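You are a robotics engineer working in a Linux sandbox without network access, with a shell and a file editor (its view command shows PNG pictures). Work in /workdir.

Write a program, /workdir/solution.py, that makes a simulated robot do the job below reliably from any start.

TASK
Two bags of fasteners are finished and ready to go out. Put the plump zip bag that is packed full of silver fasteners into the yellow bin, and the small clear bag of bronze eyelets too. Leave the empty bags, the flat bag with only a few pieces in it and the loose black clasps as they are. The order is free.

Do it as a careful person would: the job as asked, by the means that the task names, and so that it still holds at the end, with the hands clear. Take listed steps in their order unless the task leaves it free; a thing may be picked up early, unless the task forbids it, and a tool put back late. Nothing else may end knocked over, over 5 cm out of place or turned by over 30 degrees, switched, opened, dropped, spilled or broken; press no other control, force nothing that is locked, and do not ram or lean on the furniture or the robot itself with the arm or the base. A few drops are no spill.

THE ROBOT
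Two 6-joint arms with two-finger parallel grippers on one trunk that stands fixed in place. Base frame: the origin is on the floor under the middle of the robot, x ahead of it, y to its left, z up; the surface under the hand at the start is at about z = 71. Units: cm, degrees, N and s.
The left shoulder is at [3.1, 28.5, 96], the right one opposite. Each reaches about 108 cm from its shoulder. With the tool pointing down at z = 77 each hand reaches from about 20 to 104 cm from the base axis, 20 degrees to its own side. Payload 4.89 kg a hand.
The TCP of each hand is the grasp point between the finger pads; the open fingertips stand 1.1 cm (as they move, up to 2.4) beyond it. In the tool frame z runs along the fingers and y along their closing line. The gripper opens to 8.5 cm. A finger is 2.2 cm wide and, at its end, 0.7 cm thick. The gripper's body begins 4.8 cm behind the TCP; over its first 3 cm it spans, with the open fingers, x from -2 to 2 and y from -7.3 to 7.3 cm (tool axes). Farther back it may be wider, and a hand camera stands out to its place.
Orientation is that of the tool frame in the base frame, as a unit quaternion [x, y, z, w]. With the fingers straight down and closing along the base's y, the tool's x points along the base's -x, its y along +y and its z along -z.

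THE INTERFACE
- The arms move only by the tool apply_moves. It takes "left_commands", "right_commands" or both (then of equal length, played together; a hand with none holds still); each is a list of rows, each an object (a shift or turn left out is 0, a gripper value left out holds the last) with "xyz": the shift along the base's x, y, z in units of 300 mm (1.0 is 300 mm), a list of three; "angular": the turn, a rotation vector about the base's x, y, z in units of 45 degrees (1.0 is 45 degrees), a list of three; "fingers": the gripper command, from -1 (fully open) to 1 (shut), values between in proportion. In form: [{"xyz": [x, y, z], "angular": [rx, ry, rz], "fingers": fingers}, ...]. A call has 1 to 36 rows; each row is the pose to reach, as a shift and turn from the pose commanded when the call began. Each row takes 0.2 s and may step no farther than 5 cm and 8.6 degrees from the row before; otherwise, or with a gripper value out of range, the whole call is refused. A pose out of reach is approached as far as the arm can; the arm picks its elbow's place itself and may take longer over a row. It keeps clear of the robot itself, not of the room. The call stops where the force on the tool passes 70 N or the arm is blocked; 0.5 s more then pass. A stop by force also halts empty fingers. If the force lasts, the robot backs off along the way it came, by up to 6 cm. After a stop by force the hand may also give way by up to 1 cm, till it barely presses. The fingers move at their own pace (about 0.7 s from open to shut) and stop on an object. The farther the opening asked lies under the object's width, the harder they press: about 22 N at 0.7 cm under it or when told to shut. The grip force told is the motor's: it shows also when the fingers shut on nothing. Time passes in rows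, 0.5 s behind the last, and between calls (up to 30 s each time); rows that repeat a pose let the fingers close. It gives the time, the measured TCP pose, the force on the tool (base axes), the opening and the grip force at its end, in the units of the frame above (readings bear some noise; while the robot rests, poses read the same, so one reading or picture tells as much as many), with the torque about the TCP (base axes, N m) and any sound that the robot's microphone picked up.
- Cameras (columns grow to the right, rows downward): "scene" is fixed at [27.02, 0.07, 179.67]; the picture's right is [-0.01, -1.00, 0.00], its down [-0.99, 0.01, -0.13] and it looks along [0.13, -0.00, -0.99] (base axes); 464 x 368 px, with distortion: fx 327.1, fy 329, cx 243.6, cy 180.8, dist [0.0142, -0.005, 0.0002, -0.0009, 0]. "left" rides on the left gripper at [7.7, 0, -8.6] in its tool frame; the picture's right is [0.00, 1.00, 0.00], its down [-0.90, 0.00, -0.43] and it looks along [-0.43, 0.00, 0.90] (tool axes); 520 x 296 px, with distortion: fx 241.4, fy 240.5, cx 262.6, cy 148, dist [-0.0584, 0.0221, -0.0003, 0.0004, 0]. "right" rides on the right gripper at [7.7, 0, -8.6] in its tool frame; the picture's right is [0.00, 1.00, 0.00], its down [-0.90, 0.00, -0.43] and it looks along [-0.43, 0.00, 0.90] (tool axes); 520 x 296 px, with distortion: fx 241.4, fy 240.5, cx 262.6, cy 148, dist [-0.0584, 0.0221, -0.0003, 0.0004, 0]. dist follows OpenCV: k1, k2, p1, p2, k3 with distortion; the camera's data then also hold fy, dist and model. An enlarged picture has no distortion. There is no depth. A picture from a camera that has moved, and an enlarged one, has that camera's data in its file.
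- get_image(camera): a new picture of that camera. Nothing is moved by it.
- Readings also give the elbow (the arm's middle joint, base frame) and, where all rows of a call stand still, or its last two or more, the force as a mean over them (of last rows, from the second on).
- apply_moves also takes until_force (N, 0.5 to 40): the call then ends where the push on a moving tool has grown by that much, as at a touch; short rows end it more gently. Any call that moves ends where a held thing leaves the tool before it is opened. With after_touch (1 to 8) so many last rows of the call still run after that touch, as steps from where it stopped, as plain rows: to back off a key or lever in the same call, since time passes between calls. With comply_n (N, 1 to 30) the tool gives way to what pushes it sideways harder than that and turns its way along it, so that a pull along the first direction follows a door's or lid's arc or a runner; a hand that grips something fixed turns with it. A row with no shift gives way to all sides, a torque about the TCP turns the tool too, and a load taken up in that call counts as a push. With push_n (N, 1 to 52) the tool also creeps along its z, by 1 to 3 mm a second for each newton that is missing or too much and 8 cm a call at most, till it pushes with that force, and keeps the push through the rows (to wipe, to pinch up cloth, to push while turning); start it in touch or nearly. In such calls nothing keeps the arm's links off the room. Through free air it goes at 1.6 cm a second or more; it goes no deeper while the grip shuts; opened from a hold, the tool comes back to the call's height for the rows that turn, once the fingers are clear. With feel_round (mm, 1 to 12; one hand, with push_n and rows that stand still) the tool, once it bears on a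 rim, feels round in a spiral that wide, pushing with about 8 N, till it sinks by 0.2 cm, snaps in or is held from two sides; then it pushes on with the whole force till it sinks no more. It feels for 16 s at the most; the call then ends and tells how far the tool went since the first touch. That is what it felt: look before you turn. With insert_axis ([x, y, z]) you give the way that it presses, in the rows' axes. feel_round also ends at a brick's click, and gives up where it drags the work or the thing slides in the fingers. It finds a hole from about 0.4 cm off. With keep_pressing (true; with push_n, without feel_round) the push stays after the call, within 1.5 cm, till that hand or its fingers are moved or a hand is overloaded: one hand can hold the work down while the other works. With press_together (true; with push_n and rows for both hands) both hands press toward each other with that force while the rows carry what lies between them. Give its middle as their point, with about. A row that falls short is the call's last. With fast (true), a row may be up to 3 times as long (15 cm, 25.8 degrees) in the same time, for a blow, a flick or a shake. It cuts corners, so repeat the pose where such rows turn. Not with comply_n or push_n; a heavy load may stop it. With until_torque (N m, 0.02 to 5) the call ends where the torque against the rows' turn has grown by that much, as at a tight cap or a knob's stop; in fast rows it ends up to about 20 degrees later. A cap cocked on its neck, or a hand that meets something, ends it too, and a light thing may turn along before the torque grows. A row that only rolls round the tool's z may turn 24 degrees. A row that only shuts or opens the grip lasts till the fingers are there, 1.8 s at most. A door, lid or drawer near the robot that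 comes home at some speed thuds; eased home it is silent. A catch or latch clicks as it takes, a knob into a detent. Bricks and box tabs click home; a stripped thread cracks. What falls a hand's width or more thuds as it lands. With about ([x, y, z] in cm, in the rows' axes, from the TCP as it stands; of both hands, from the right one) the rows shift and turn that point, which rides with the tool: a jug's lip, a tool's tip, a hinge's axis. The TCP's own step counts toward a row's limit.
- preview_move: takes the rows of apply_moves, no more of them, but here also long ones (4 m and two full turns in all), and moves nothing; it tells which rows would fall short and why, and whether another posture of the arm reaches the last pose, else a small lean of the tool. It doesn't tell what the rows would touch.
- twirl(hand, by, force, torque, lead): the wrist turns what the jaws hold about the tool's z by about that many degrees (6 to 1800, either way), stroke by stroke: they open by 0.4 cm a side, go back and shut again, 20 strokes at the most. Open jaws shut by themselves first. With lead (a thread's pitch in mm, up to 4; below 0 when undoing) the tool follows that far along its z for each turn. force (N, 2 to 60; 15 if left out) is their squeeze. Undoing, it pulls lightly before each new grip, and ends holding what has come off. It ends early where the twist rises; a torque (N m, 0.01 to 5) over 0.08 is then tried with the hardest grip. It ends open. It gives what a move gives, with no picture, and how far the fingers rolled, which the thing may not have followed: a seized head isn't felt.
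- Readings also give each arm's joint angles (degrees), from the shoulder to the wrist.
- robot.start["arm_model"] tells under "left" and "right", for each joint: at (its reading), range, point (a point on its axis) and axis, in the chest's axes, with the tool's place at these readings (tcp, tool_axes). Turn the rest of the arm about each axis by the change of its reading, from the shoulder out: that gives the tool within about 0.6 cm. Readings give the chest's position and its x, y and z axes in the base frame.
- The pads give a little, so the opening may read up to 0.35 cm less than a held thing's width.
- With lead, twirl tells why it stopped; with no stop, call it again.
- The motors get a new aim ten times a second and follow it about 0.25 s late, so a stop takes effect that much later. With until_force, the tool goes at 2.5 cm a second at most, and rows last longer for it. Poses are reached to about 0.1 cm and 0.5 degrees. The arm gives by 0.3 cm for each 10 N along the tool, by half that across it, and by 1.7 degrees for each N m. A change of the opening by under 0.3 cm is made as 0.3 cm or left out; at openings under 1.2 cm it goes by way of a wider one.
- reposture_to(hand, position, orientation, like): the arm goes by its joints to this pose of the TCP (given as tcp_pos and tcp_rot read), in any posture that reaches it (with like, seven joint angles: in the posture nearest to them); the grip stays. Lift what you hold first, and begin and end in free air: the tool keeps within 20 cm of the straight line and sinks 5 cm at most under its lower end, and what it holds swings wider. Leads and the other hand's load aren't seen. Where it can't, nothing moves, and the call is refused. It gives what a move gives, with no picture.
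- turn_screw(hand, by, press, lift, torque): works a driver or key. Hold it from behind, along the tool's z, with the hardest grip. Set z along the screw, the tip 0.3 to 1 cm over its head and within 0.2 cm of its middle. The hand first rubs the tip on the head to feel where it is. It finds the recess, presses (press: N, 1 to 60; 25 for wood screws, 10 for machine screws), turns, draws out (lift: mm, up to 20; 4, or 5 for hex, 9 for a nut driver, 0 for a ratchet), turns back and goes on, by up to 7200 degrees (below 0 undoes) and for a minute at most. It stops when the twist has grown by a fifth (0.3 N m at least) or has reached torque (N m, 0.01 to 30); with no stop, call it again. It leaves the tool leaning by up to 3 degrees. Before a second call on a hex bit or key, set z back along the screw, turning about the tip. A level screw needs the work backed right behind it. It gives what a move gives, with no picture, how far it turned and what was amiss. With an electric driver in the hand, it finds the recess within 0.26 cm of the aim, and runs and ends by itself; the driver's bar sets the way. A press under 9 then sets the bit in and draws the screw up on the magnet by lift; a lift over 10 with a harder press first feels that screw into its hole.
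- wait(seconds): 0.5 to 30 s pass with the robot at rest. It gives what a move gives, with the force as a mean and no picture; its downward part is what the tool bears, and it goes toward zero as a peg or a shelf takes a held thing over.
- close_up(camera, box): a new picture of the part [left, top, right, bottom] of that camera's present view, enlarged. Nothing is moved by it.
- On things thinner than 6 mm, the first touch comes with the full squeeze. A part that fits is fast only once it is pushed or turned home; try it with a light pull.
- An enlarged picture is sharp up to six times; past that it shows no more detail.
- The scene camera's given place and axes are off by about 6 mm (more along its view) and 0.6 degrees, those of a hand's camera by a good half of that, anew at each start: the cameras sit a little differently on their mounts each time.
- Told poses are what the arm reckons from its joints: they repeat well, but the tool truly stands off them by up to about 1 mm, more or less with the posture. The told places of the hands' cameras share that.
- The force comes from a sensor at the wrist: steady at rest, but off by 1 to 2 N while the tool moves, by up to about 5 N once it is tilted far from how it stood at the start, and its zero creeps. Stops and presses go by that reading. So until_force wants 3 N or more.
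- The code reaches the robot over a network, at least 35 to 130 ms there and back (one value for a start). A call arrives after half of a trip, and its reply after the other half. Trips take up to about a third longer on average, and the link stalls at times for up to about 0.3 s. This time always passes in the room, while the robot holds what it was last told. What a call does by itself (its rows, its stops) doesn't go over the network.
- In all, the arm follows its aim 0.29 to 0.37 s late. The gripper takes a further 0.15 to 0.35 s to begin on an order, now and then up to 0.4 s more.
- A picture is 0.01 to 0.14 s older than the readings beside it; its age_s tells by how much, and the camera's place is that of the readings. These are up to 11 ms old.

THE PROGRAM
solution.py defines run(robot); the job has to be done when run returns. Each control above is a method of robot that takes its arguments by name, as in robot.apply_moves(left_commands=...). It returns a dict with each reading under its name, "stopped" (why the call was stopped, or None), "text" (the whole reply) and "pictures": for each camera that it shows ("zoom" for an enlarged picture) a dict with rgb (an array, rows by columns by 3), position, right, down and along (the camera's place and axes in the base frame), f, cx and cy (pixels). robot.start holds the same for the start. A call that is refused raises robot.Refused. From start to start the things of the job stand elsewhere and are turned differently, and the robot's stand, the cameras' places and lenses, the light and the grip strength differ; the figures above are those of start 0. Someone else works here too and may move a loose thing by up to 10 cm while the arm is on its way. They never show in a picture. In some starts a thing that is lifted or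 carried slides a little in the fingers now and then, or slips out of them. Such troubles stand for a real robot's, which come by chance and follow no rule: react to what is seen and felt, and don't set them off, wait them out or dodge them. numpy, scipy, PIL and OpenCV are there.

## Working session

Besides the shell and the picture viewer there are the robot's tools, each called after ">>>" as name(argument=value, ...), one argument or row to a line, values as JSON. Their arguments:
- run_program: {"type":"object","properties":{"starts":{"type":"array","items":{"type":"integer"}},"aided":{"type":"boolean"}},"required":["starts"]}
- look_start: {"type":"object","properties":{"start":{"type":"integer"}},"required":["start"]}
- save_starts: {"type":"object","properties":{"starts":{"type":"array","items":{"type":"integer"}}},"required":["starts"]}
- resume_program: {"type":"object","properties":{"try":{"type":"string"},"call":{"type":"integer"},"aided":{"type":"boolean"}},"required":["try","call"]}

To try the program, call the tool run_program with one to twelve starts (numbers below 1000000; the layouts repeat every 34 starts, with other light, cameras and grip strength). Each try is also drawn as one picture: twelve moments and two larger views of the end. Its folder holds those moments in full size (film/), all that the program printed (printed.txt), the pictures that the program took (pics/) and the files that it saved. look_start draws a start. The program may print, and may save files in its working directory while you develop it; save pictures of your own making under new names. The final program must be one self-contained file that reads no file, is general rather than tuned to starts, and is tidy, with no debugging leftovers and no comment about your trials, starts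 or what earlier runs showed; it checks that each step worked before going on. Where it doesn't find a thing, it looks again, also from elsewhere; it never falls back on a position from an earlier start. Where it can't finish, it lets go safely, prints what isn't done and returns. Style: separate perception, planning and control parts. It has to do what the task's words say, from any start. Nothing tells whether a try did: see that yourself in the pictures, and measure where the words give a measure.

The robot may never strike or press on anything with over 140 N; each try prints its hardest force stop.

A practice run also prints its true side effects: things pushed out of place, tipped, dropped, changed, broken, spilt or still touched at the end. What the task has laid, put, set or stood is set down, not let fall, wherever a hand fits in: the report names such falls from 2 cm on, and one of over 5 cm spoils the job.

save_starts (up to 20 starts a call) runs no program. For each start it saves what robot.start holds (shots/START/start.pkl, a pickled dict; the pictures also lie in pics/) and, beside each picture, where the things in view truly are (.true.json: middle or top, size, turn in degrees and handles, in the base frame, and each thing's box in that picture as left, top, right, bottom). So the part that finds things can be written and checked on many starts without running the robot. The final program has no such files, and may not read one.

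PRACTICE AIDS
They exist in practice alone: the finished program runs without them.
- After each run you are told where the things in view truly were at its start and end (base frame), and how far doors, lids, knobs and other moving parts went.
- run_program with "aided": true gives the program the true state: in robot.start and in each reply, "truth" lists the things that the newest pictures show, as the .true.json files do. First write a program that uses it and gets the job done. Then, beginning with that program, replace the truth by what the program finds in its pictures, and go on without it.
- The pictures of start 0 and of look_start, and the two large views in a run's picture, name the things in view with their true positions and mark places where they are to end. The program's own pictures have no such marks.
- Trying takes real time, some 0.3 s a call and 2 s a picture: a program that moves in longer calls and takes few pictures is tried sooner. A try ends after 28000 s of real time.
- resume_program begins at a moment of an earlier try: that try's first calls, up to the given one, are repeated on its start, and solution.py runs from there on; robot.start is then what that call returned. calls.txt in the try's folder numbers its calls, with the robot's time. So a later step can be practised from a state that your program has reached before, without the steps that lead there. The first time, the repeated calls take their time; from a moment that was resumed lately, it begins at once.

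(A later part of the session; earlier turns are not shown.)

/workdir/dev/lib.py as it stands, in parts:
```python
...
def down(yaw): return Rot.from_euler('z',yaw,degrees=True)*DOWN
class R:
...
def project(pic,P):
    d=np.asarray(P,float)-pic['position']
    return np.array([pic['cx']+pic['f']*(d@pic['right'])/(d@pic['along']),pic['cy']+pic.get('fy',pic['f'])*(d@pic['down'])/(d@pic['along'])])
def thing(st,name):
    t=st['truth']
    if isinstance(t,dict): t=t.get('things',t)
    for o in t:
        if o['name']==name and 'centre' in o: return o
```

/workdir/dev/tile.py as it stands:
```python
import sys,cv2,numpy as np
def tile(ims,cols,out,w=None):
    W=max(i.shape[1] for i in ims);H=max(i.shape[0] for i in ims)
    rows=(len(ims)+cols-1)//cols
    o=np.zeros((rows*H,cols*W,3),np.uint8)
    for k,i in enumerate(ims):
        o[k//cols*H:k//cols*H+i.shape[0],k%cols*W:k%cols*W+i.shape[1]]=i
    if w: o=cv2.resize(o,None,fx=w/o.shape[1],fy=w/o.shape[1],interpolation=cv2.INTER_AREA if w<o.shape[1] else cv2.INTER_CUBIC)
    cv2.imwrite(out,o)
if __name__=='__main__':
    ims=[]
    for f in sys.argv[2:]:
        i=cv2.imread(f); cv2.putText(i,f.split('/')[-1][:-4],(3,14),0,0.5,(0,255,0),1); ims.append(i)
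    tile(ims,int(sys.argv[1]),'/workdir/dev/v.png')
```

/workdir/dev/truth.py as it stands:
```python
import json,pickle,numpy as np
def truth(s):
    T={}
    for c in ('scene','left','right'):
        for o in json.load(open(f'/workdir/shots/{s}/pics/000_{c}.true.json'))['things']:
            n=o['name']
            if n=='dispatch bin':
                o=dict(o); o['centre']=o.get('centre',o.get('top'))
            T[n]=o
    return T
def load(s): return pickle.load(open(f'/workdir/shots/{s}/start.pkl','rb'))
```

View /workdir/dev/v.png

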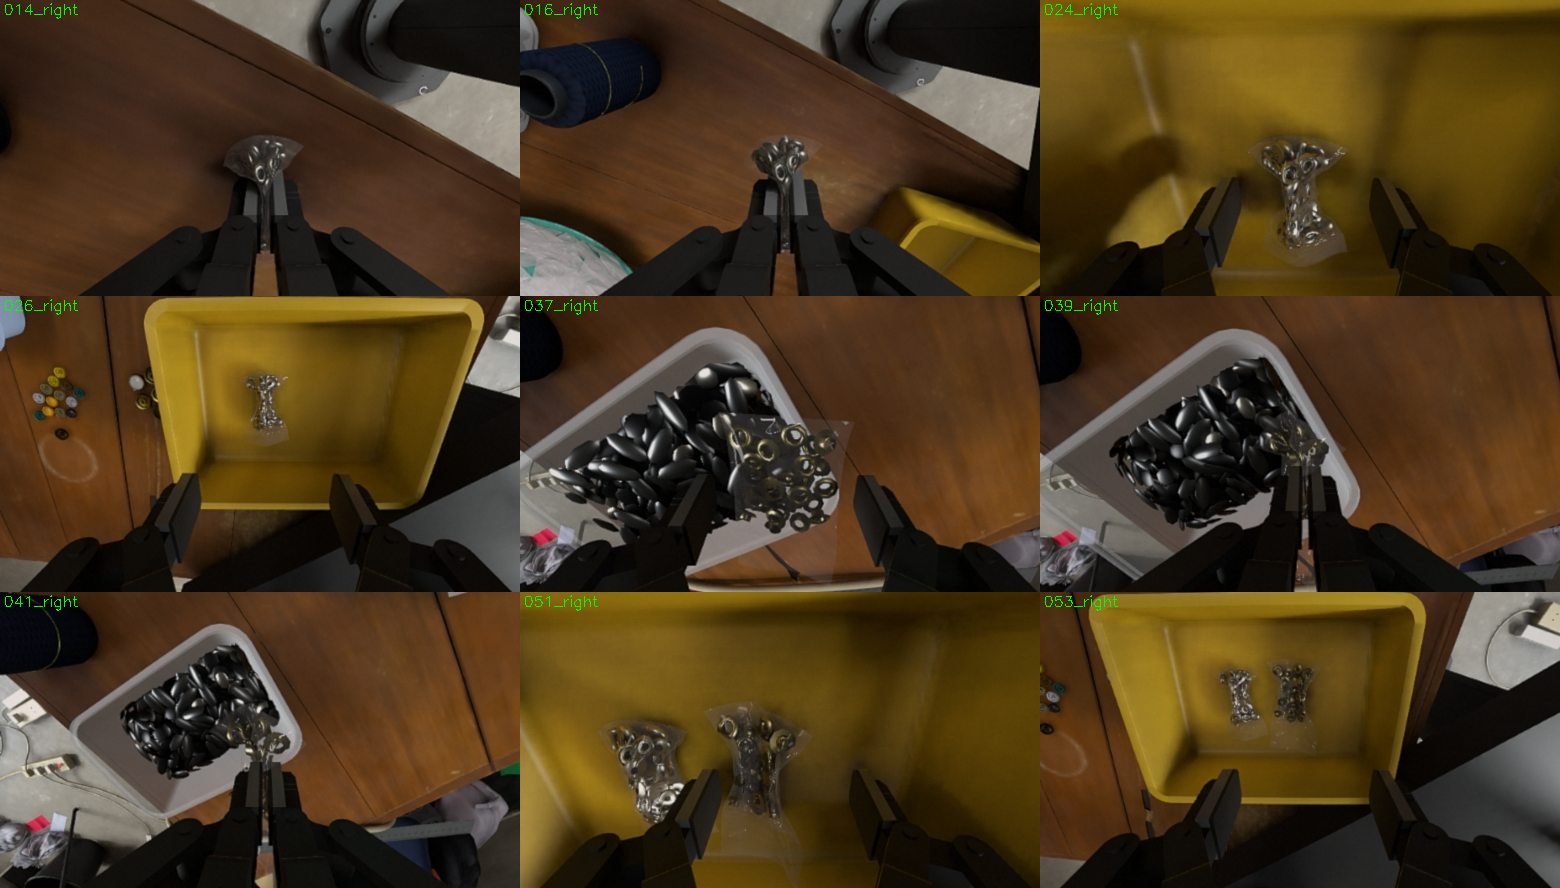

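View /workdir/runs/007_start0/film.png

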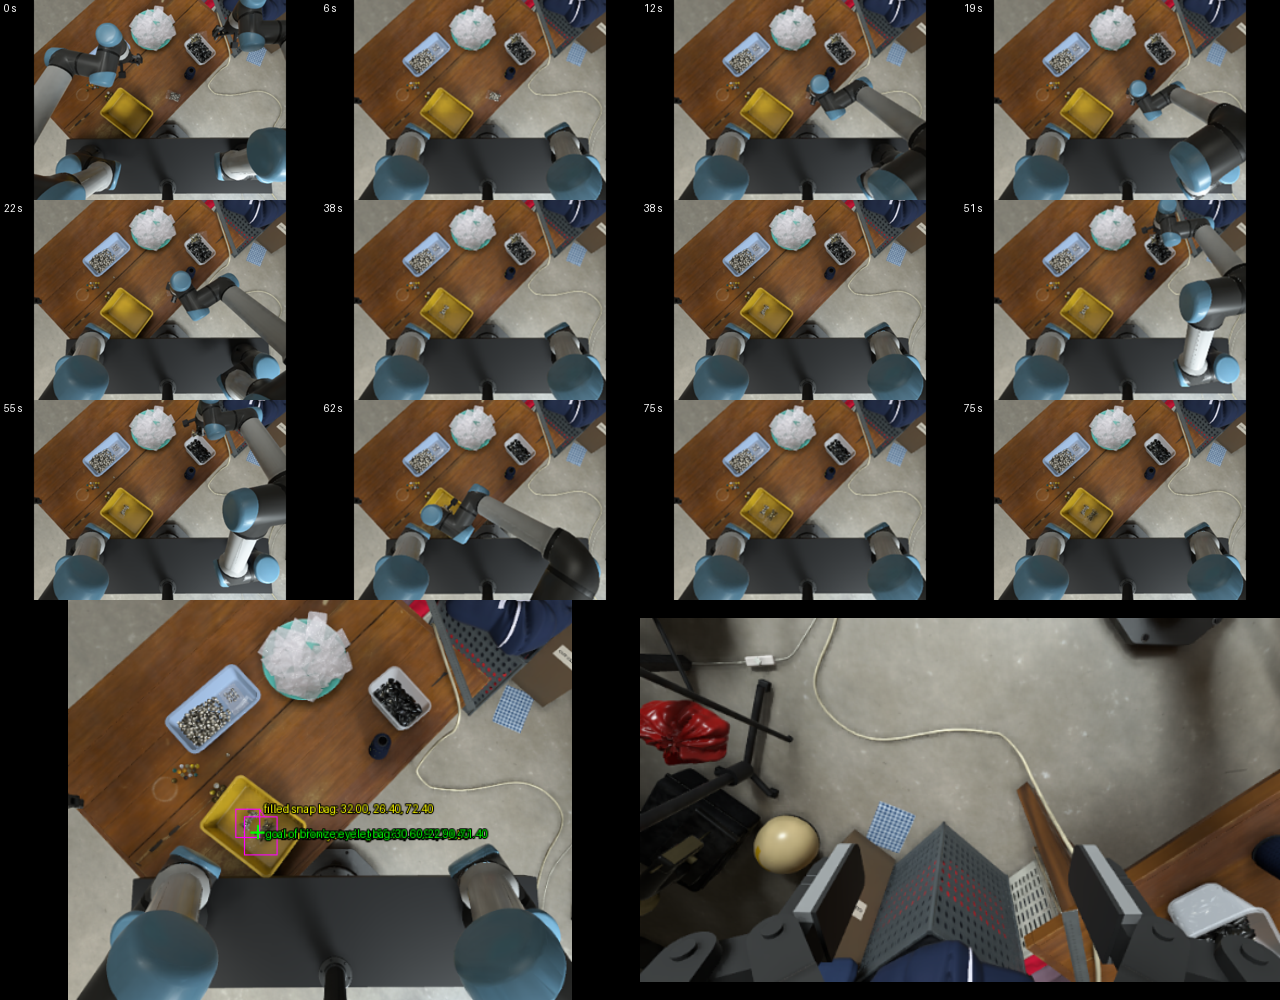

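```bash
cd /workdir; cat > dev/exp1.py <<'E'
def wrap(a): return (a+180)%360-180
def azim(h,p):
    b=np.array([6,42 if h=='left' else -42]); d=np.array(p[:2])-b
    return np.degrees(np.arctan2(d[1],d[0])+(1 if h=='left' else -1)*np.arcsin(13.5/np.linalg.norm(d)))
def run(robot):
    import json
    r=R(robot); yaw={'left':0,'right':0}; TR={}
    par=PAR[str(robot.start['left_tcp_pos'])]
    notes=[]
    def go(h,p,y,**k):
        y0=yaw[h]; p0=np.array(r.st[h+'_tcp_pos'])
        if abs(y-y0)>150: r.go(h,(p0+p)/2,down((y+y0)/2))
        yaw[h]=y; return r.go(h,p,down(y),**k)
    shots=[]
    def pic(c,tag,box=None):
        st=robot.get_image(camera=c) if box is None else robot.close_up(camera=c,box=box)
        p=dict(st['pictures'][c if box is None else 'zoom']); p['tag']=tag; p['truth']=st['truth']; p['cam']=c
        if c!='scene': p['tcp']=r.st[c+'_tcp_pos']; p['rot']=r.st[c+'_tcp_rot']; p['gap']=r.st[c+'_finger_gap']
        shots.append(p); return st
    park={'left':[25,68,100],'right':[25,-68,100]}
    go('left',park['left'],0); go('right',park['right'],0)
    pic('scene','scene')
    for i in range(3):
        for j in range(3): pic('scene','tile',[int(464*i/3),int(368*j/3),int(464*(i+1)/3),int(368*(j+1)/3)])
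    for k,name in enumerate(('filled snap bag','bronze eyelet bag')):
        st=robot.get_image(camera='scene')
        o=thing(st,name); c=np.array(o['centre']); oy=o['yaw']
        h='right' if np.hypot(c[0]-6,c[1]+42)<78 or k==1 else 'left'
        for att in range(3):
            az=azim(h,c)
            go(h,[c[0],c[1],c[2]+(20 if k==0 else 16)],az-60); pic(h,f'look{k}')
            st=go(h,[c[0],c[1],c[2]+14],az+60); st=pic(h,f'look{k}'); o=thing(st,name); c=np.array(o['centre'])
            a=np.radians(oy); ey=np.array([-np.sin(a),np.cos(a),0])
            g=c-ey*(1.1 if k==0 else 1.5)
            y=az+wrap(oy+90+par[k]-az)
            if abs(y-az)>90: y=az+wrap(y+180-az)
            g[2]=73.0 if k==0 else par[2]
            go(h,g+[0,0,8],y,fing=-0.7); pic(h,f'pre{k}')
            go(h,g,y,step=0.5,until_force=4)
            st=pic(h,f'low{k}'); c2=np.array(thing(st,name)['centre'])
            if np.linalg.norm(c2-c)<1.2: break
            notes.append(f'MOVED {name} {c} {c2}'); c=c2; go(h,g+[0,0,12],y)
        p=np.array(r.st[h+'_tcp_pos']); zt=p[2]
        if k==0: p[2]=max(p[2],73.5)
        st=go(h,p,y,fing=1,hold=5); gap=st[h+'_finger_gap']
        st=go(h,[g[0],g[1],89],y,step=2); st=pic(h,f'held{k}')
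        notes.append(f"{name[:6]} par {par} z {zt} gap {gap} {r.st[h+'_finger_gap']} F {r.st[h+'_force']} lifted {thing(st,name)['centre']} {r.st['stopped']}")
        b=[t for t in st['truth'] if t['name']=='dispatch bin'][0]; bc=np.array(b.get('top',b.get('centre')))
        a=np.radians(b['yaw']); ey=np.array([-np.sin(a),np.cos(a),0])
        p=bc+ey*(3.2 if k==0 else -3.2); az=azim(h,p); y=az+wrap(b['yaw']-az)
        if abs(y-az)>90: y=az+wrap(y+180-az)
        p[2]=89; st=go(h,p,y)
        if st['stopped']: notes.append('carry: '+st['text'].split('clock')[0]+str(st['stopped']))
        st=pic(h,f'over{k}')
        b=[t for t in st['truth'] if t['name']=='dispatch bin'][0]; bc2=np.array(b.get('top',b.get('centre')))
        if np.linalg.norm((bc2-bc)[:2])>1: notes.append(f'BIN MOVED {bc} {bc2}'); p[:2]+=(bc2-bc)[:2]; go(h,p,y)
        p[2]=77; go(h,p,y,step=2)
        p[2]=73; st=go(h,p,y,step=0.3,until_force=3)
        p=np.array(st[h+'_tcp_pos'])
        go(h,p,y,fing=-0.3,hold=3); notes.append(f'released at {p}')
        p[2]=92; go(h,p,y,step=3)
        st=pic(h,f'after{k}'); notes.append(str(thing(st,name)['centre']))
        go(h,park[h],0,fing=-1)
    pic('scene','end')
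    pickle.dump(shots,open('shots.pkl','wb')); open('notes.txt','w').write('\n'.join(notes)+'\n')
E
cd dev; python3 - <<'E'
from truth import *
P={1:(45,0,81.5),3:(0,0,81.9),5:(90,0,82.3),6:(0,45,81.5),9:(30,-45,81.5),13:(60,90,81.5),24:(0,30,82.0),31:(90,-30,82.0)}
PAR={str(load(s)['left_tcp_pos']):p for s,p in P.items()}
open('../solution.py','w').write(open('lib.py').read()+f'PAR={PAR}\n'+open('exp1.py').read())
E
```

```text
(no output)
```

>>> run_program(
  starts=[1,3,5,6,9,13,24,31],
  aided=true,
)

```text
start 1: the program ran to its end; ended at 77 s after 53 calls; force stops 0; side effects: spilled 16 ml or g; something was spilt; picture: runs/008_start1/film.png
truly, at the start (base frame, cm): filled snap bag middle [50.8, 26.7, 71.9], turned -58.0 degrees; dispatch bin top [34.2, 12.6, 71.4], turned 31.0 degrees; bronze eyelet bag middle [78.1, -15.2, 79.6], turned -170.0 degrees; snap tray middle [69.7, 40.0, 73.5], turned 132.0 degrees; navy thread cone middle [57.5, -10.2, 76.6], turned 135.0 degrees; stray snap socket middle [56.4, 36.6, 71.2], turned 135.0 degrees; snap socket middle [73.7, 36.1, 71.6], turned 95.0 degrees; snap stud middle [74.1, 34.9, 71.6], turned 55.0 degrees; part-filled zip bag middle [74.4, 35.0, 71.6]; snap stud middle [74.7, 36.9, 71.6], turned -25.0 degrees; snap socket middle [75.2, 35.6, 71.6], turned -65.0 degrees; snap socket middle [75.2, 34.1, 71.6], turned 15.0 degrees; snap socket middle [75.8, 37.7, 71.6], turned -145.0 degrees; snap stud middle [76.2, 36.4, 71.6], turned 175.0 degrees; snap stud middle [76.3, 34.9, 71.6], turned -105.0 degrees; snap socket middle [77.3, 35.6, 71.6], turned 135.0 degrees
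truly, at the end (base frame, cm): filled snap bag middle [34.0, 14.8, 72.2]; dispatch bin top [34.6, 11.8, 71.4], turned 31.0 degrees; bronze eyelet bag middle [76.4, -15.9, 73.0]; flat antique brass button middle [42.6, 40.1, 71.3], turned 175.0 degrees; bright brass button middle [44.8, 40.8, 71.3], turned -125.0 degrees

start 3: the program ran to its end; ended at 82 s after 53 calls; force stops 0; side effects: spilled 5 ml or g; something was spilt; picture: runs/008_start3/film.png
truly, at the start (base frame, cm): filled snap bag middle [64.7, 19.7, 71.9], turned 62.0 degrees; dispatch bin top [32.2, 15.6, 71.4], turned -112.0 degrees; bronze eyelet bag middle [74.6, -18.8, 79.6], turned -170.0 degrees; snap tray middle [66.2, 36.5, 73.5], turned 132.0 degrees; snap socket middle [70.1, 32.6, 71.6], turned 95.0 degrees; snap stud middle [70.6, 31.3, 71.6], turned 55.0 degrees; snap stud middle [71.2, 33.4, 71.6], turned -25.0 degrees; part-filled zip bag middle [70.8, 31.5, 71.6]; snap socket middle [71.7, 32.1, 71.6], turned -65.0 degrees; snap socket middle [72.3, 34.1, 71.6], turned -145.0 degrees; snap socket middle [71.7, 30.5, 71.6], turned 15.0 degrees; snap stud middle [72.7, 32.9, 71.6], turned 175.0 degrees; snap stud middle [72.7, 31.3, 71.6], turned -105.0 degrees; snap socket middle [73.8, 32.1, 71.6], turned 135.0 degrees; stray snap socket middle [52.9, 33.1, 71.2], turned 135.0 degrees; empty zip bag middle [74.0, 12.9, 73.1]
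truly, at the end (base frame, cm): filled snap bag middle [35.4, 15.3, 72.4]; dispatch bin top [32.1, 15.6, 71.4], turned -112.0 degrees; bronze eyelet bag middle [71.1, -19.1, 73.1]; brass cuff button middle [44.9, 49.3, 71.3], turned 135.0 degrees; flat antique brass button middle [39.1, 36.6, 71.3], turned 175.0 degrees

start 5: the program ran to its end; ended at 78 s after 53 calls; force stops 0; side effects: clasp tub tipped; ruler tipped; ruler on the floor; eyelet bag on the floor; spilled 655 ml or g; something was spilt; picture: runs/008_start5/film.png
truly, at the start (base frame, cm): filled snap bag middle [56.6, -22.3, 71.9], turned 33.0 degrees; dispatch bin top [39.4, 6.6, 71.4], turned -33.0 degrees; bronze eyelet bag middle [44.5, -66.0, 79.6], turned 145.0 degrees; navy thread cone middle [33.5, -47.9, 76.6], turned 90.0 degrees; clasp tub middle [39.3, -61.9, 75.0], turned 85.0 degrees; empty zip bag middle [60.7, -57.8, 73.5]; empty zip bag middle [61.6, -57.2, 73.3]; empty zip bag middle [61.6, -58.9, 73.3]; empty zip bag middle [62.3, -45.2, 73.0]; flat antique brass button middle [58.5, -1.7, 71.3], turned 130.0 degrees; empty zip bag middle [63.1, -49.1, 72.7]; dark-faced brass button middle [58.6, -3.9, 71.3], turned 170.0 degrees; flat antique brass button middle [57.0, -5.0, 71.3], turned 90.0 degrees; bright brass button middle [60.5, -2.8, 71.3], turned -170.0 degrees; empty zip bag middle [63.6, -53.7, 72.6]; dished antique brass button middle [59.3, -5.9, 71.3], turned 110.0 degrees
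truly, at the end (base frame, cm): filled snap bag middle [42.3, 10.5, 72.3]; dispatch bin top [39.9, 7.4, 71.4], turned -33.0 degrees; navy thread cone middle [33.5, -47.9, 76.6], turned 90.0 degrees

start 6: the program ran to its end; ended at 80 s after 53 calls; force stops 0; side effects: none; picture: runs/008_start6/film.png
truly, at the start (base frame, cm): filled snap bag middle [49.5, 29.3, 71.9], turned 49.0 degrees; dispatch bin top [39.5, 13.2, 71.4], turned -132.0 degrees; bronze eyelet bag middle [71.1, -15.2, 79.6], turned -170.0 degrees; clasp tub middle [64.5, -16.0, 75.0], turned 130.0 degrees; navy thread cone middle [50.5, -10.2, 76.6], turned 135.0 degrees; snap tray middle [62.7, 40.0, 73.5], turned 132.0 degrees; steel ruler middle [84.0, -33.8, 71.0], turned -163.0 degrees; snap socket middle [66.6, 36.1, 71.6], turned 95.0 degrees; snap stud middle [67.7, 36.9, 71.6], turned -25.0 degrees; snap socket middle [68.7, 37.7, 71.6], turned -145.0 degrees; snap stud middle [67.0, 34.9, 71.6], turned 55.0 degrees; part-filled zip bag middle [67.3, 35.0, 71.6]; snap socket middle [68.1, 35.6, 71.6], turned -65.0 degrees; snap stud middle [69.2, 36.4, 71.6], turned 175.0 degrees; snap socket middle [68.2, 34.1, 71.6], turned 15.0 degrees; snap stud middle [69.2, 34.9, 71.6], turned -105.0 degrees
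truly, at the end (base frame, cm): filled snap bag middle [41.7, 10.0, 72.4]; dispatch bin top [39.5, 13.2, 71.4], turned -132.0 degrees; bronze eyelet bag middle [38.5, 17.9, 72.6]; flat antique brass button middle [35.5, 40.1, 71.3], turned 175.0 degrees; bright brass button middle [37.7, 40.8, 71.3], turned -125.0 degrees; dark-faced brass button middle [37.1, 38.6, 71.3], turned -145.0 degrees; pearl-faced button middle [39.7, 39.7, 71.3], turned -105.0 degrees; dished antique brass button middle [39.1, 37.7, 71.3], turned 155.0 degrees; flat antique brass button middle [36.8, 36.7, 71.3], turned 135.0 degrees

start 9: the program ran to its end; ended at 86 s after 62 calls; force stops 1, the hardest at 81 N; side effects: spilled 122 ml or g; dispatch bin was pushed out of place; something was spilt; picture: runs/008_start9/film.png
truly, at the start (base frame, cm): filled snap bag middle [64.0, 22.3, 71.9], turned 51.0 degrees; dispatch bin top [34.6, 12.3, 71.4], turned -40.0 degrees; bronze eyelet bag middle [78.1, -22.3, 79.6], turned -170.0 degrees; navy thread cone middle [57.5, -17.3, 76.6], turned 135.0 degrees; stray snap socket middle [56.4, 29.5, 71.2], turned 135.0 degrees; snap tray middle [69.7, 33.0, 73.5], turned 132.0 degrees; clasp tub middle [71.6, -23.1, 75.0], turned 130.0 degrees; snap socket middle [73.7, 29.1, 71.6], turned 95.0 degrees; snap stud middle [74.1, 27.8, 71.6], turned 55.0 degrees; part-filled zip bag middle [74.4, 28.0, 71.6]; snap socket middle [75.2, 27.0, 71.6], turned 15.0 degrees; snap stud middle [74.7, 29.8, 71.6], turned -25.0 degrees; snap socket middle [75.2, 28.5, 71.6], turned -65.0 degrees; snap stud middle [76.3, 27.8, 71.6], turned -105.0 degrees; snap socket middle [75.8, 30.6, 71.6], turned -145.0 degrees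; snap stud middle [76.2, 29.4, 71.6], turned 175.0 degrees
truly, at the end (base frame, cm): filled snap bag middle [32.2, 20.1, 72.4]; dispatch bin top [30.7, 17.6, 71.4], turned -41.0 degrees; bronze eyelet bag middle [56.8, -21.8, 72.1]

start 13: the program ran to its end; ended at 80 s after 53 calls; force stops 0; side effects: none; picture: runs/008_start13/film.png
truly, at the start (base frame, cm): filled snap bag middle [62.3, 16.5, 71.9], turned 1.0 degrees; dispatch bin top [32.2, 19.7, 71.4], turned -116.0 degrees; bronze eyelet bag middle [74.6, -18.8, 79.6], turned -170.0 degrees; navy thread cone middle [54.0, -13.8, 76.6], turned 135.0 degrees; clasp tub middle [68.0, -19.6, 75.0], turned 130.0 degrees; stray snap socket middle [52.9, 33.1, 71.2], turned 135.0 degrees; snap tray middle [66.2, 36.5, 73.5], turned 132.0 degrees; snap stud middle [70.6, 31.3, 71.6], turned 55.0 degrees; snap socket middle [70.1, 32.6, 71.6], turned 95.0 degrees; part-filled zip bag middle [70.8, 31.5, 71.6]; snap socket middle [71.7, 30.5, 71.6], turned 15.0 degrees; snap socket middle [71.7, 32.1, 71.6], turned -65.0 degrees; snap stud middle [71.2, 33.4, 71.6], turned -25.0 degrees; snap stud middle [72.7, 31.3, 71.6], turned -105.0 degrees; snap stud middle [72.7, 32.9, 71.6], turned 175.0 degrees; snap socket middle [72.3, 34.1, 71.6], turned -145.0 degrees
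truly, at the end (base frame, cm): filled snap bag middle [35.4, 17.9, 72.3]; dispatch bin top [32.2, 19.7, 71.4], turned -116.0 degrees; bronze eyelet bag middle [32.6, 19.9, 72.9]; brass cuff button middle [44.9, 49.3, 71.3], turned 135.0 degrees; small button middle [48.1, 49.4, 71.2], turned 116.0 degrees; small button middle [46.7, 46.9, 71.2], turned -8.0 degrees; small button middle [47.8, 47.9, 71.2], turned 54.0 degrees; small button middle [45.8, 45.8, 71.2], turned -163.0 degrees; small button middle [48.2, 46.4, 71.2], turned 23.0 degrees; small button middle [46.6, 44.5, 71.2], turned 166.0 degrees; small button middle [49.4, 47.3, 71.2], turned 147.0 degrees; small button middle [48.0, 44.9, 71.2], turned -39.0 degrees; small button middle [49.5, 45.5, 71.2], turned 85.0 degrees; small button middle [46.7, 42.8, 71.2], turned 135.0 degrees; small button middle [48.1, 43.3, 71.2], turned -132.0 degrees; small button middle [49.4, 44.0, 71.2], turned -70.0 degrees

start 24: the program ran to its end; ended at 82 s after 54 calls; force stops 0; side effects: none; picture: runs/008_start24/film.png
truly, at the start (base frame, cm): filled snap bag middle [43.4, -9.3, 71.9], turned 178.0 degrees; dispatch bin top [32.4, 12.8, 71.4], turned -40.0 degrees; bronze eyelet bag middle [71.1, -22.3, 79.6], turned -170.0 degrees; snap socket middle [68.2, 27.0, 71.6], turned 15.0 degrees; snap stud middle [67.0, 27.8, 71.6], turned 55.0 degrees; part-filled zip bag middle [67.3, 28.0, 71.6]; snap stud middle [69.2, 27.8, 71.6], turned -105.0 degrees; snap socket middle [68.1, 28.5, 71.6], turned -65.0 degrees; snap socket middle [70.3, 28.6, 71.6], turned 135.0 degrees; snap socket middle [66.6, 29.1, 71.6], turned 95.0 degrees; snap stud middle [69.2, 29.4, 71.6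], turned 175.0 degrees; snap stud middle [67.7, 29.8, 71.6], turned -25.0 degrees; snap socket middle [68.7, 30.6, 71.6], turned -145.0 degrees; snap tray middle [62.6, 33.0, 73.5], turned 132.0 degrees; clasp tub middle [64.5, -23.1, 75.0], turned 130.0 degrees; empty zip bag middle [70.5, 9.4, 73.1]
truly, at the end (base frame, cm): filled snap bag middle [34.9, 14.5, 72.2]; dispatch bin top [31.9, 12.1, 71.4], turned -40.0 degrees; bronze eyelet bag middle [69.3, -23.2, 78.6]

start 31: the program ran to its end; ended at 77 s after 53 calls; force stops 0; side effects: spilled 194 ml or g; something was spilt; picture: runs/008_start31/film.png
truly, at the start (base frame, cm): filled snap bag middle [57.0, 19.2, 71.9], turned 12.0 degrees; dispatch bin top [38.1, 8.6, 71.4], turned 144.0 degrees; bronze eyelet bag middle [78.1, -22.3, 79.6], turned -170.0 degrees; navy thread cone middle [57.5, -17.3, 76.6], turned 135.0 degrees; clasp tub middle [71.6, -23.1, 75.0], turned 130.0 degrees; snap tray middle [69.7, 33.0, 73.5], turned 132.0 degrees; stray snap socket middle [56.4, 29.5, 71.2], turned 135.0 degrees; snap socket middle [73.7, 29.1, 71.6], turned 95.0 degrees; snap stud middle [74.1, 27.8, 71.6], turned 55.0 degrees; part-filled zip bag middle [74.4, 28.0, 71.6]; snap stud middle [74.7, 29.8, 71.6], turned -25.0 degrees; snap socket middle [75.2, 27.0, 71.6], turned 15.0 degrees; snap stud middle [76.3, 27.8, 71.6], turned -105.0 degrees; snap stud middle [76.2, 29.4, 71.6], turned 175.0 degrees; small button middle [53.0, 39.0, 71.2], turned -101.0 degrees; dished antique brass button middle [46.1, 30.6, 71.3], turned 155.0 degrees
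truly, at the end (base frame, cm): filled snap bag middle [35.8, 5.5, 72.2]; dispatch bin top [38.1, 8.6, 71.4], turned 144.0 degrees; bronze eyelet bag middle [76.8, -23.4, 72.5]; brass cuff button middle [48.5, 45.7, 71.3], turned 135.0 degrees
```

```bash
cd /workdir; for s in 1 3 5 6 9 13 24 31; do echo "== $s"; cut -c1-170 runs/008_start$s/notes.txt; done; python3 - <<'E'
import pickle,sys,cv2
sys.path.insert(0,'dev')
from tile import tile
ims=[]
for s in (1,3,5,31):
    S=pickle.load(open(f'runs/008_start{s}/shots.pkl','rb'))
    for t in ('low1','held1','end'):
        p=[p for p in S if p['tag']==t][-1]; im=p['rgb'][:,:,::-1].copy()
        if t=='end': im=cv2.resize(im,None,fx=.8,fy=.8)
        cv2.putText(im,f'{s} {t}',(3,14),0,.5,(0,255,0)); ims.append(im)
tile(ims,3,'dev/v.png',1400)
E
```

```text
== 1
filled par (45, 0, 81.5) z 73.07 gap 0.64 0.48 F [0.0, -0.2, -0.5] lifted [50.4, 26.7, 87.1] None
released at [32.61 15.3  74.15]
[33.3, 15.5, 72.4]
bronze par (45, 0, 81.5) z 81.48 gap 0.0 0.0 F [0.2, -0.6, -0.1] lifted [76.4, -15.9, 73.0] None
released at [35.92  9.94 73.81]
[76.4, -15.9, 73.0]
== 3
filled par (0, 0, 81.9) z 73.37 gap 0.49 0.43 F [0.1, 0.3, -0.6] lifted [64.7, 19.8, 86.9] None
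released at [35.17 14.34 74.11]
[35.4, 15.3, 72.4]
bronze par (0, 0, 81.9) z 81.9 gap 0.0 0.0 F [-0.2, -0.5, -0.5] lifted [71.0, -19.1, 73.1] None
released at [29.21 16.84 73.78]
[71.1, -19.1, 73.1]
== 5
filled par (90, 0, 82.3) z 73.06 gap 0.4 0.4 F [0.1, 0.4, -0.5] lifted [57.0, -23.0, 86.9] None
released at [41.2   9.22 74.16]
[41.8, 9.8, 72.4]
bronze par (90, 0, 82.3) z 82.39 gap 0.0 0.0 F [-0.1, 0.1, -0.4] lifted [52.4, -106.2, 2.9] None
released at [37.71  3.89 73.76]
[53.6, -87.6, 0.7]
== 6
filled par (0, 45, 81.5) z 73.07 gap 0.36 0.36 F [0.2, -0.1, -0.8] lifted [49.7, 29.4, 87.3] None
released at [41.92 11.04 73.93]
[41.7, 10.0, 72.4]
bronze par (0, 45, 81.5) z 81.51 gap 0.16 0.16 F [0.2, -0.3, -0.6] lifted [72.1, -16.4, 84.5] None
released at [37.13 15.32 74.83]
[38.5, 17.9, 72.6]
== 9
MOVED filled snap bag [64.  22.3 71.9] [56.  19.3 71.9]
filled par (30, -45, 81.5) z 73.01 gap 3.08 0.52 F [0.1, 0.4, -1.2] lifted [56.1, 18.8, 87.3] None
released at [36.78 14.72 73.94]
[36.1, 15.0, 72.4]
bronze par (30, -45, 81.5) z 81.53 gap 0.0 0.0 F [0.4, -0.2, -0.4] lifted [78.0, -21.0, 83.8] None
carry: stopped in row 4 (right hand): the held thing left the tool; the commanded pose is now the measured one
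released at [36.35  8.73 78.09]
[56.9, -21.4, 72.7]
== 13
filled par (60, 90, 81.5) z 73.03 gap 0.82 0.49 F [0.5, 0.4, -1.1] lifted [62.1, 15.9, 86.9] None
released at [35.13 18.26 74.19]
[34.5, 18.1, 72.4]
bronze par (60, 90, 81.5) z 81.53 gap 0.43 0.4 F [0.4, 0.2, -0.7] lifted [75.3, -19.3, 85.3] None
released at [29.31 21.11 74.46]
[32.6, 19.9, 72.9]
== 24
filled par (0, 30, 82.0) z 73.02 gap 0.44 0.44 F [-0.1, -0.1, -0.1] lifted [43.4, -9.2, 87.3] None
released at [34.47 15.3  74.03]
[35.3, 14.8, 72.3]
bronze par (0, 30, 82.0) z 82.06 gap 0.0 0.0 F [0.1, -0.6, -0.5] lifted [69.4, -23.2, 78.6] stopped in row 3 (right hand): the held thing left the tool; the commanded pos
released at [30.37 10.39 73.8 ]
[69.3, -23.2, 78.6]
== 31
filled par (90, -30, 82.0) z 72.99 gap 0.35 0.35 F [-0.1, 0.2, -0.6] lifted [57.1, 18.4, 87.0] None
released at [36.26  5.99 74.23]
[36.3, 6.2, 72.4]
bronze par (90, -30, 82.0) z 82.03 gap 0.0 0.0 F [-0.2, 0.3, -1.3] lifted [76.6, -23.4, 72.5] None
released at [39.96 11.22 73.78]
[76.7, -23.4, 72.5]
```

View /workdir/dev/v.png

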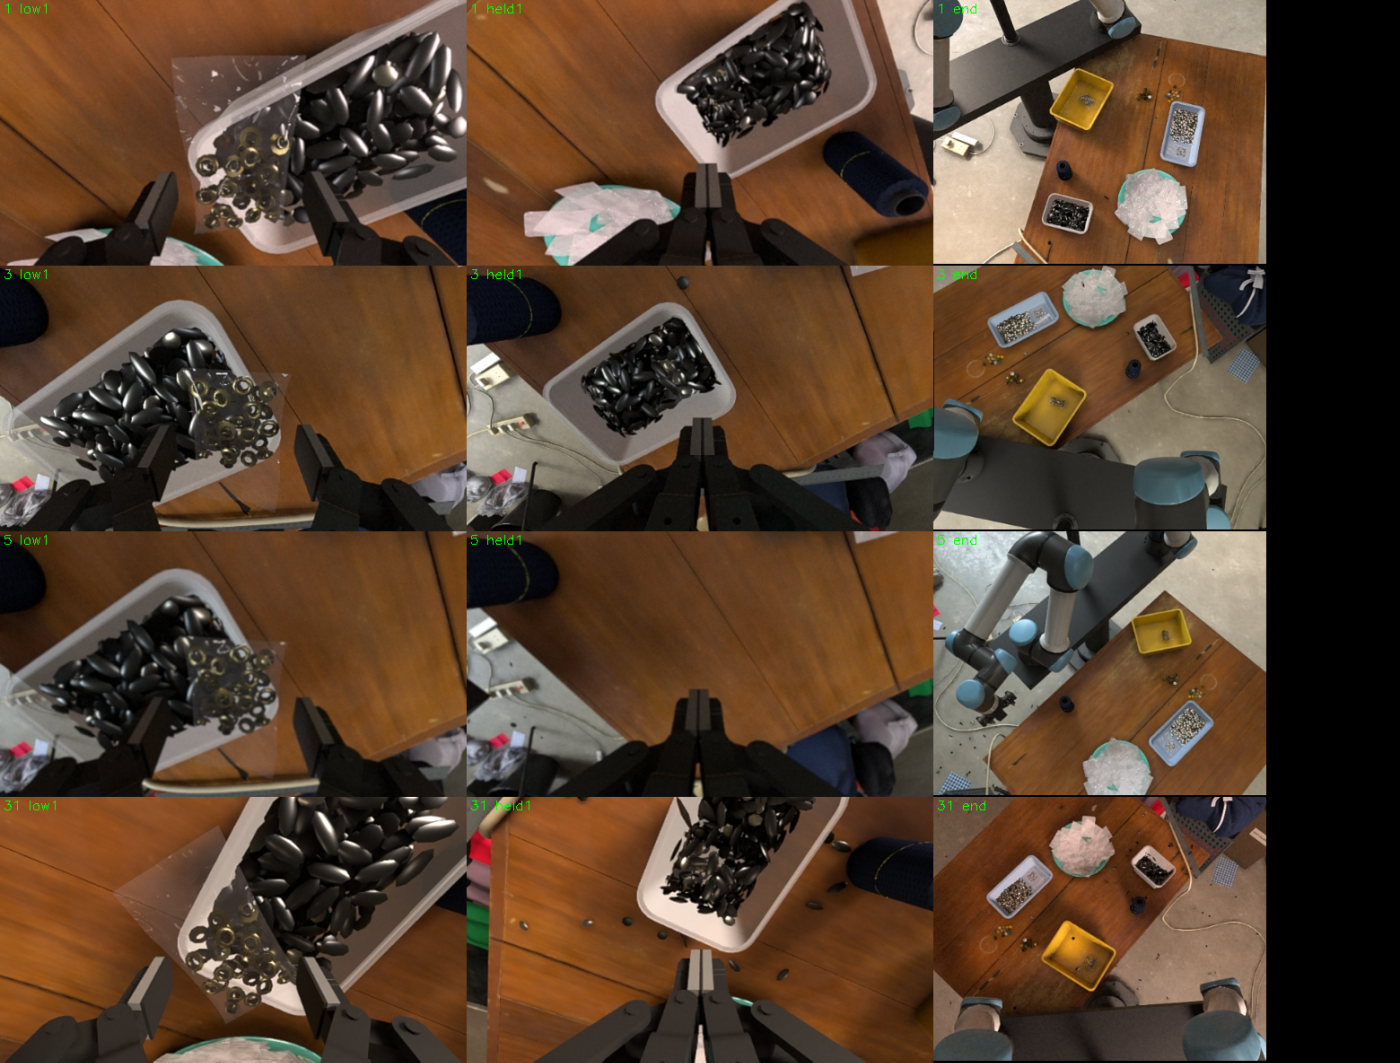

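```bash
cd /workdir; cat dev/lib.py > solution.py; cat >> solution.py <<'E'
def run(robot):
    r=R(robot); name='bronze eyelet bag'
    o=thing(robot.start,name); c=np.array(o['centre']); a=np.radians(o['yaw']); ey=np.array([-np.sin(a),np.cos(a),0])
    g=c-ey*1.5; g[2]=81.5
    # observer
    d=np.array([0.174,-0.985,0]); side=np.array([-d[1],d[0],0])
    rot=Rot.from_rotvec(-side*np.radians(40))*down(-80)
    r.go('right',g+[0,0,12],down(-80),fing=-0.7)
    p=c-d*30+[0,0,12]
    r.go('left',p+[0,0,8],rot); r.go('left',p,rot)
    pic=robot.get_image(camera='left')['pictures']['left']
    u,v=project(pic,c+[-1.5,0,-1]); box=[int(u-65),int(v-37),int(u+65),int(v+37)]
    r.go('right',g,down(-80),step=1)
    out=[]
    for gap in (7.2,6.2,5.6,5,4.4,3.6,2.8,2,1.3,0):
        st=r.go('right',g,down(-80),fing=1-gap/4.25)
        z=robot.close_up(camera='left',box=box)
        out.append(f"{st['right_finger_gap']} {st['right_force']} {st['right_grip_force']} "+str({k:v for k,v in thing(z,name).items() if k not in('name','box')}))
    r.go('right',g+[0,0,3],down(-80),step=1); robot.close_up(camera='left',box=box)
    r.go('right',g+[0,0,6],down(-80),step=1); robot.close_up(camera='left',box=box)
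    open('notes.txt','w').write('\n'.join(out))
E
```

```text
(no output)
```

>>> run_program(
  starts=[0],
  aided=true,
)

```text
start 0: the program ran to its end; ended at 30 s after 29 calls; force stops 0; side effects: spilled 7 ml or g; something was spilt; picture: runs/009_start0/film.png
truly, at the start (base frame, cm): filled snap bag middle [41.0, -3.8, 71.9], turned -19.0 degrees; dispatch bin top [30.6, 22.9, 71.4], turned -37.0 degrees; bronze eyelet bag middle [74.6, -18.8, 79.6], turned -170.0 degrees; clasp tub middle [68.0, -19.6, 75.0], turned 130.0 degrees; navy thread cone middle [54.0, -13.8, 76.6], turned 135.0 degrees; stray snap socket middle [52.9, 33.1, 71.2], turned 135.0 degrees; dished antique brass button middle [42.6, 34.1, 71.3], turned 155.0 degrees; empty zip bag middle [74.0, 12.9, 73.1]; empty zip bag middle [72.5, 8.5, 73.0]; dispatch bin middle [30.6, 22.9, 75.0], turned -37.0 degrees; pearl-faced button middle [43.2, 36.2, 71.3], turned -105.0 degrees; dark-faced brass button middle [40.7, 35.1, 71.3], turned -145.0 degrees; snap tray middle [66.2, 36.5, 73.5], turned 132.0 degrees; snap stud middle [70.6, 31.3, 71.6], turned 55.0 degrees; part-filled zip bag middle [70.8, 31.5, 71.6]; snap socket middle [70.1, 32.6, 71.6], turned 95.0 degrees
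truly, at the end (base frame, cm): filled snap bag middle [41.0, -3.8, 71.9], turned -19.0 degrees; dispatch bin top [30.6, 22.9, 71.4], turned -37.0 degrees; bronze eyelet bag middle [71.6, -18.7, 73.5]; clasp tub middle [68.2, -19.6, 75.0], turned 130.0 degrees; empty zip bag middle [72.5, 8.5, 73.0]; empty zip bag middle [74.0, 12.9, 73.1]; empty zip bag middle [75.0, 8.6, 72.7]; empty zip bag middle [75.7, 11.9, 72.3]; empty zip bag middle [75.8, 6.3, 72.7]; empty zip bag middle [79.1, 12.7, 72.3]; empty zip bag middle [80.2, -1.5, 73.5]; empty zip bag middle [81.7, -1.7, 73.3]; empty zip bag middle [79.4, 3.4, 72.6]; empty zip bag middle [80.5, -0.5, 73.3]; navy thread cone middle [54.0, -13.8, 76.6], turned 135.0 degrees; plastic plate middle [82.8, 9.1, 72.5], turned 135.0 degrees
```

```bash
cd /workdir; cut -c1-200 runs/009_start0/notes.txt; python3 - <<'E'
import glob,sys,cv2
sys.path.insert(0,'dev')
from tile import tile
ims=[cv2.imread(f)[::-1,::-1].copy() for f in sorted(glob.glob('runs/009_start0/pics/*zoom.png'))]
tile(ims[:9],3,'dev/v.png',1400)
E
```

```text
7.23 [-0.2, 0.1, -0.1] 0.1 {'centre': [74.6, -18.8, 79.6], 'size': [5.6, 10.8, 1.7], 'yaw': -170.0, 'tilt': 10, 'foot_top_z': [78.2, 81.0]}
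6.24 [-0.4, -0.2, -0.4] 0.0 {'centre': [74.6, -18.8, 79.6], 'size': [5.6, 10.8, 1.7], 'yaw': -170.0, 'tilt': 10, 'foot_top_z': [78.2, 81.0]}
5.63 [-1.0, -0.7, -0.5] 0.0 {'centre': [74.5, -18.8, 79.4], 'corners': [[72.3, -24.5, 79.2], [78.2, -23.7, 80.6], [76.3, -13.1, 80.5], [70.7, -14.0, 78.2]], 'top_z': 80.9}
5.04 [-0.5, -0.7, -0.5] 0.1 {'centre': [74.1, -18.9, 79.3], 'corners': [[71.9, -24.5, 79.3], [77.6, -23.6, 81.1], [75.6, -13.2, 80.5], [70.4, -14.1, 77.5]], 'top_z': 81.4}
4.45 [0.0, -0.1, 0.4] 0.0 {'centre': [74.0, -18.9, 79.2], 'corners': [[71.9, -24.5, 79.2], [77.6, -23.6, 81.0], [75.6, -13.2, 80.5], [70.4, -14.1, 77.5]], 'top_z': 81.3}
3.65 [-0.2, -0.1, 0.2] 0.2 {'centre': [71.6, -18.6, 73.6], 'corners': [[70.6, -23.1, 76.5], [75.7, -19.2, 75.1], [71.4, -13.0, 71.9], [66.4, -16.4, 71.9]], 'top_z': 77.4}
2.85 [-0.7, -0.2, -0.2] 0.0 {'centre': [71.6, -18.6, 73.6], 'corners': [[70.6, -23.2, 76.4], [75.7, -19.3, 75.0], [71.5, -13.0, 71.9], [66.5, -16.4, 71.9]], 'top_z': 77.3}
2.03 [-0.7, -0.1, -0.1] 0.0 {'centre': [71.6, -18.6, 73.6], 'corners': [[70.6, -23.2, 76.4], [75.7, -19.3, 75.0], [71.5, -13.0, 71.9], [66.5, -16.4, 71.9]], 'top_z': 77.3}
1.31 [-0.6, 0.1, -0.3] 0.2 {'centre': [71.6, -18.7, 73.6], 'corners': [[70.6, -23.2, 76.3], [75.8, -19.3, 75.0], [71.5, -13.0, 71.9], [66.5, -16.4, 71.9]], 'top_z': 77.3}
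0.0 [-0.9, -0.4, -0.2] 16.9 {'centre': [71.6, -18.7, 73.6], 'corners': [[70.6, -23.2, 76.4], [75.8, -19.3, 75.0], [71.5, -13.0, 71.9], [66.5, -16.5, 71.9]], 'top_z': 77.3}
```

View /workdir/dev/v.png

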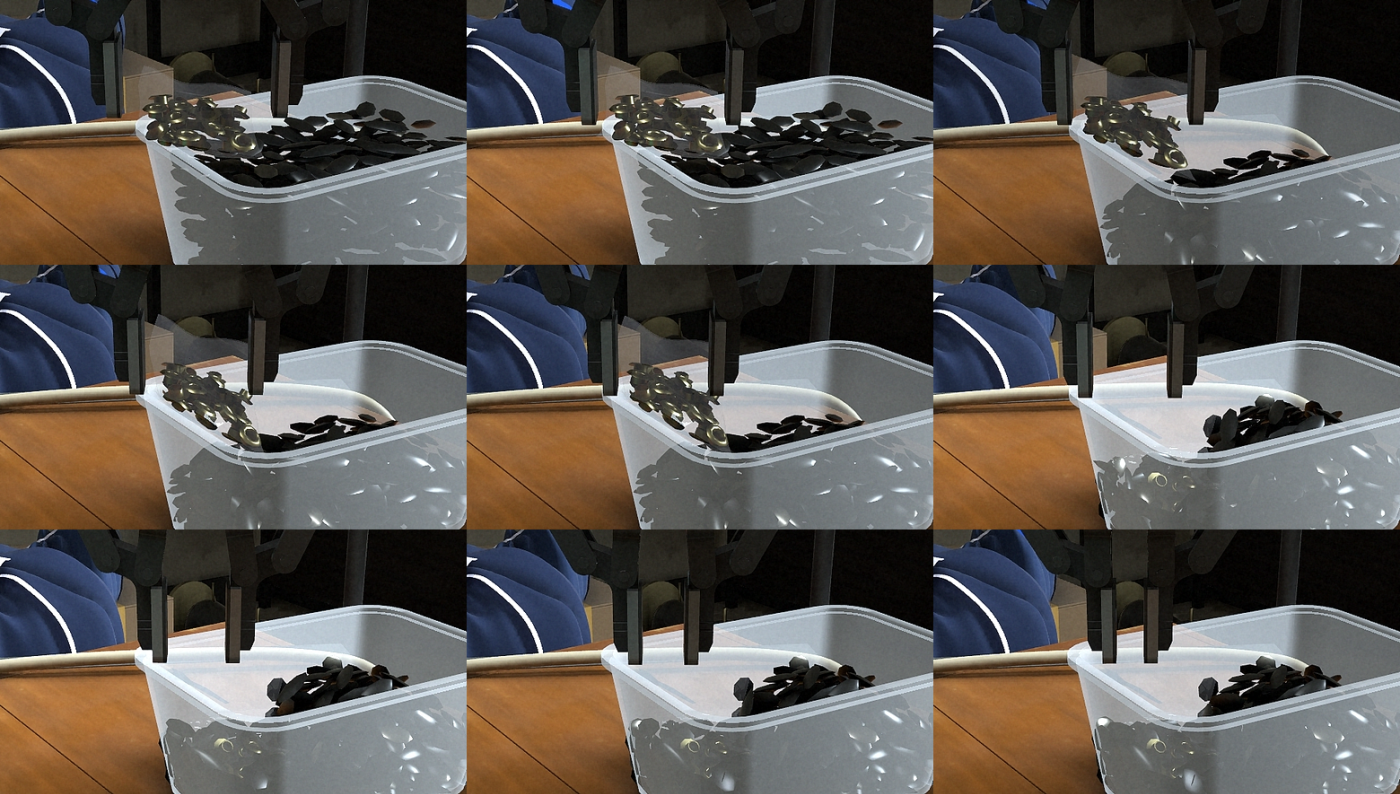

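```bash
cd /workdir; cat > dev/exp2.py <<'E'
def wrap(a): return (a+180)%360-180
def run(robot):
    r=R(robot); name='bronze eyelet bag'
    th,ph,u0,v0,z0=par=PAR[str(robot.start['left_tcp_pos'])]
    o=thing(robot.start,name); c=np.array(o['centre']); a=np.radians(o['yaw']+180)
    u=np.array([np.cos(a),np.sin(a),0]); v=np.array([-np.sin(a),np.cos(a),0])
    b=a+np.radians(ph); w=np.array([np.cos(b),np.sin(b),0]); ax=np.array([np.sin(b),-np.cos(b),0])
    yaw=wrap(np.degrees(b)+90)
    rot=Rot.from_rotvec(ax*np.radians(th))*down(yaw)
    tz=rot.apply([0,0,1])
    tip=c+u*u0+v*v0; tip[2]=z0; g=tip-2.43*tz
    r.go('left',[25,68,100])
    r.go('right',g+[0,0,12],rot,fing=-0.9)
    c2=np.array(thing(robot.get_image(camera='right'),name)['centre'])
    r.go('right',g+[0,0,4],rot,step=2)
    st=r.go('right',g,rot,step=0.5); f0=st['right_force']
    st=robot.get_image(camera='right'); o1=thing(st,name)
    st=r.go('right',g,rot,fing=1); f1=st['right_force']; gap=st['right_finger_gap']
    robot.get_image(camera='right')
    r.go('right',g+[0,0,9],rot,step=1)
    st=robot.get_image(camera='right'); gap2=r.st['right_finger_gap']
    tub=thing(st,'clasp tub'); 
    r.go('right',g+[-8,12,9],down(yaw),step=2)
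    st=robot.get_image(camera='right'); o2=thing(st,name)
    rel=np.round(Rot.from_quat(r.st['right_tcp_rot']).inv().apply(np.array(o2['centre'])-r.st['right_tcp_pos']),1)
    open('notes.txt','w').write(f"{par} woke {'yaw' not in o1} dc {np.round(np.array(o1['centre'])-c,1)} F {f0} {f1} gap {gap} {gap2} {r.st['right_finger_gap']} rel {rel} tub {tub and np.round(np.array(tub['centre'])-c+[6.6,0.8,4.6],1)}\n")
E
cat > dev/mk2.py <<'E'
from truth import *
import sys
P=eval(sys.argv[1])
PAR={str(load(s)['left_tcp_pos']):p for s,p in P.items()}
open('/workdir/solution.py','w').write(open('/workdir/dev/lib.py').read()+f'PAR={PAR}\n'+open('/workdir/dev/exp2.py').read())
E
cd dev; python3 mk2.py "{24:(20,0,0.3,1.0,78.6),26:(20,0,0.3,1.0,79.1),27:(30,0,0.3,1.0,78.5),33:(30,0,0.3,1.0,79.0),18:(30,30,0.3,1.5,78.5),20:(30,30,0.3,1.5,79.0),2:(40,15,0.3,1.2,78.3),7:(40,15,0.3,1.2,78.9)}"
```

```text
(no output)
```

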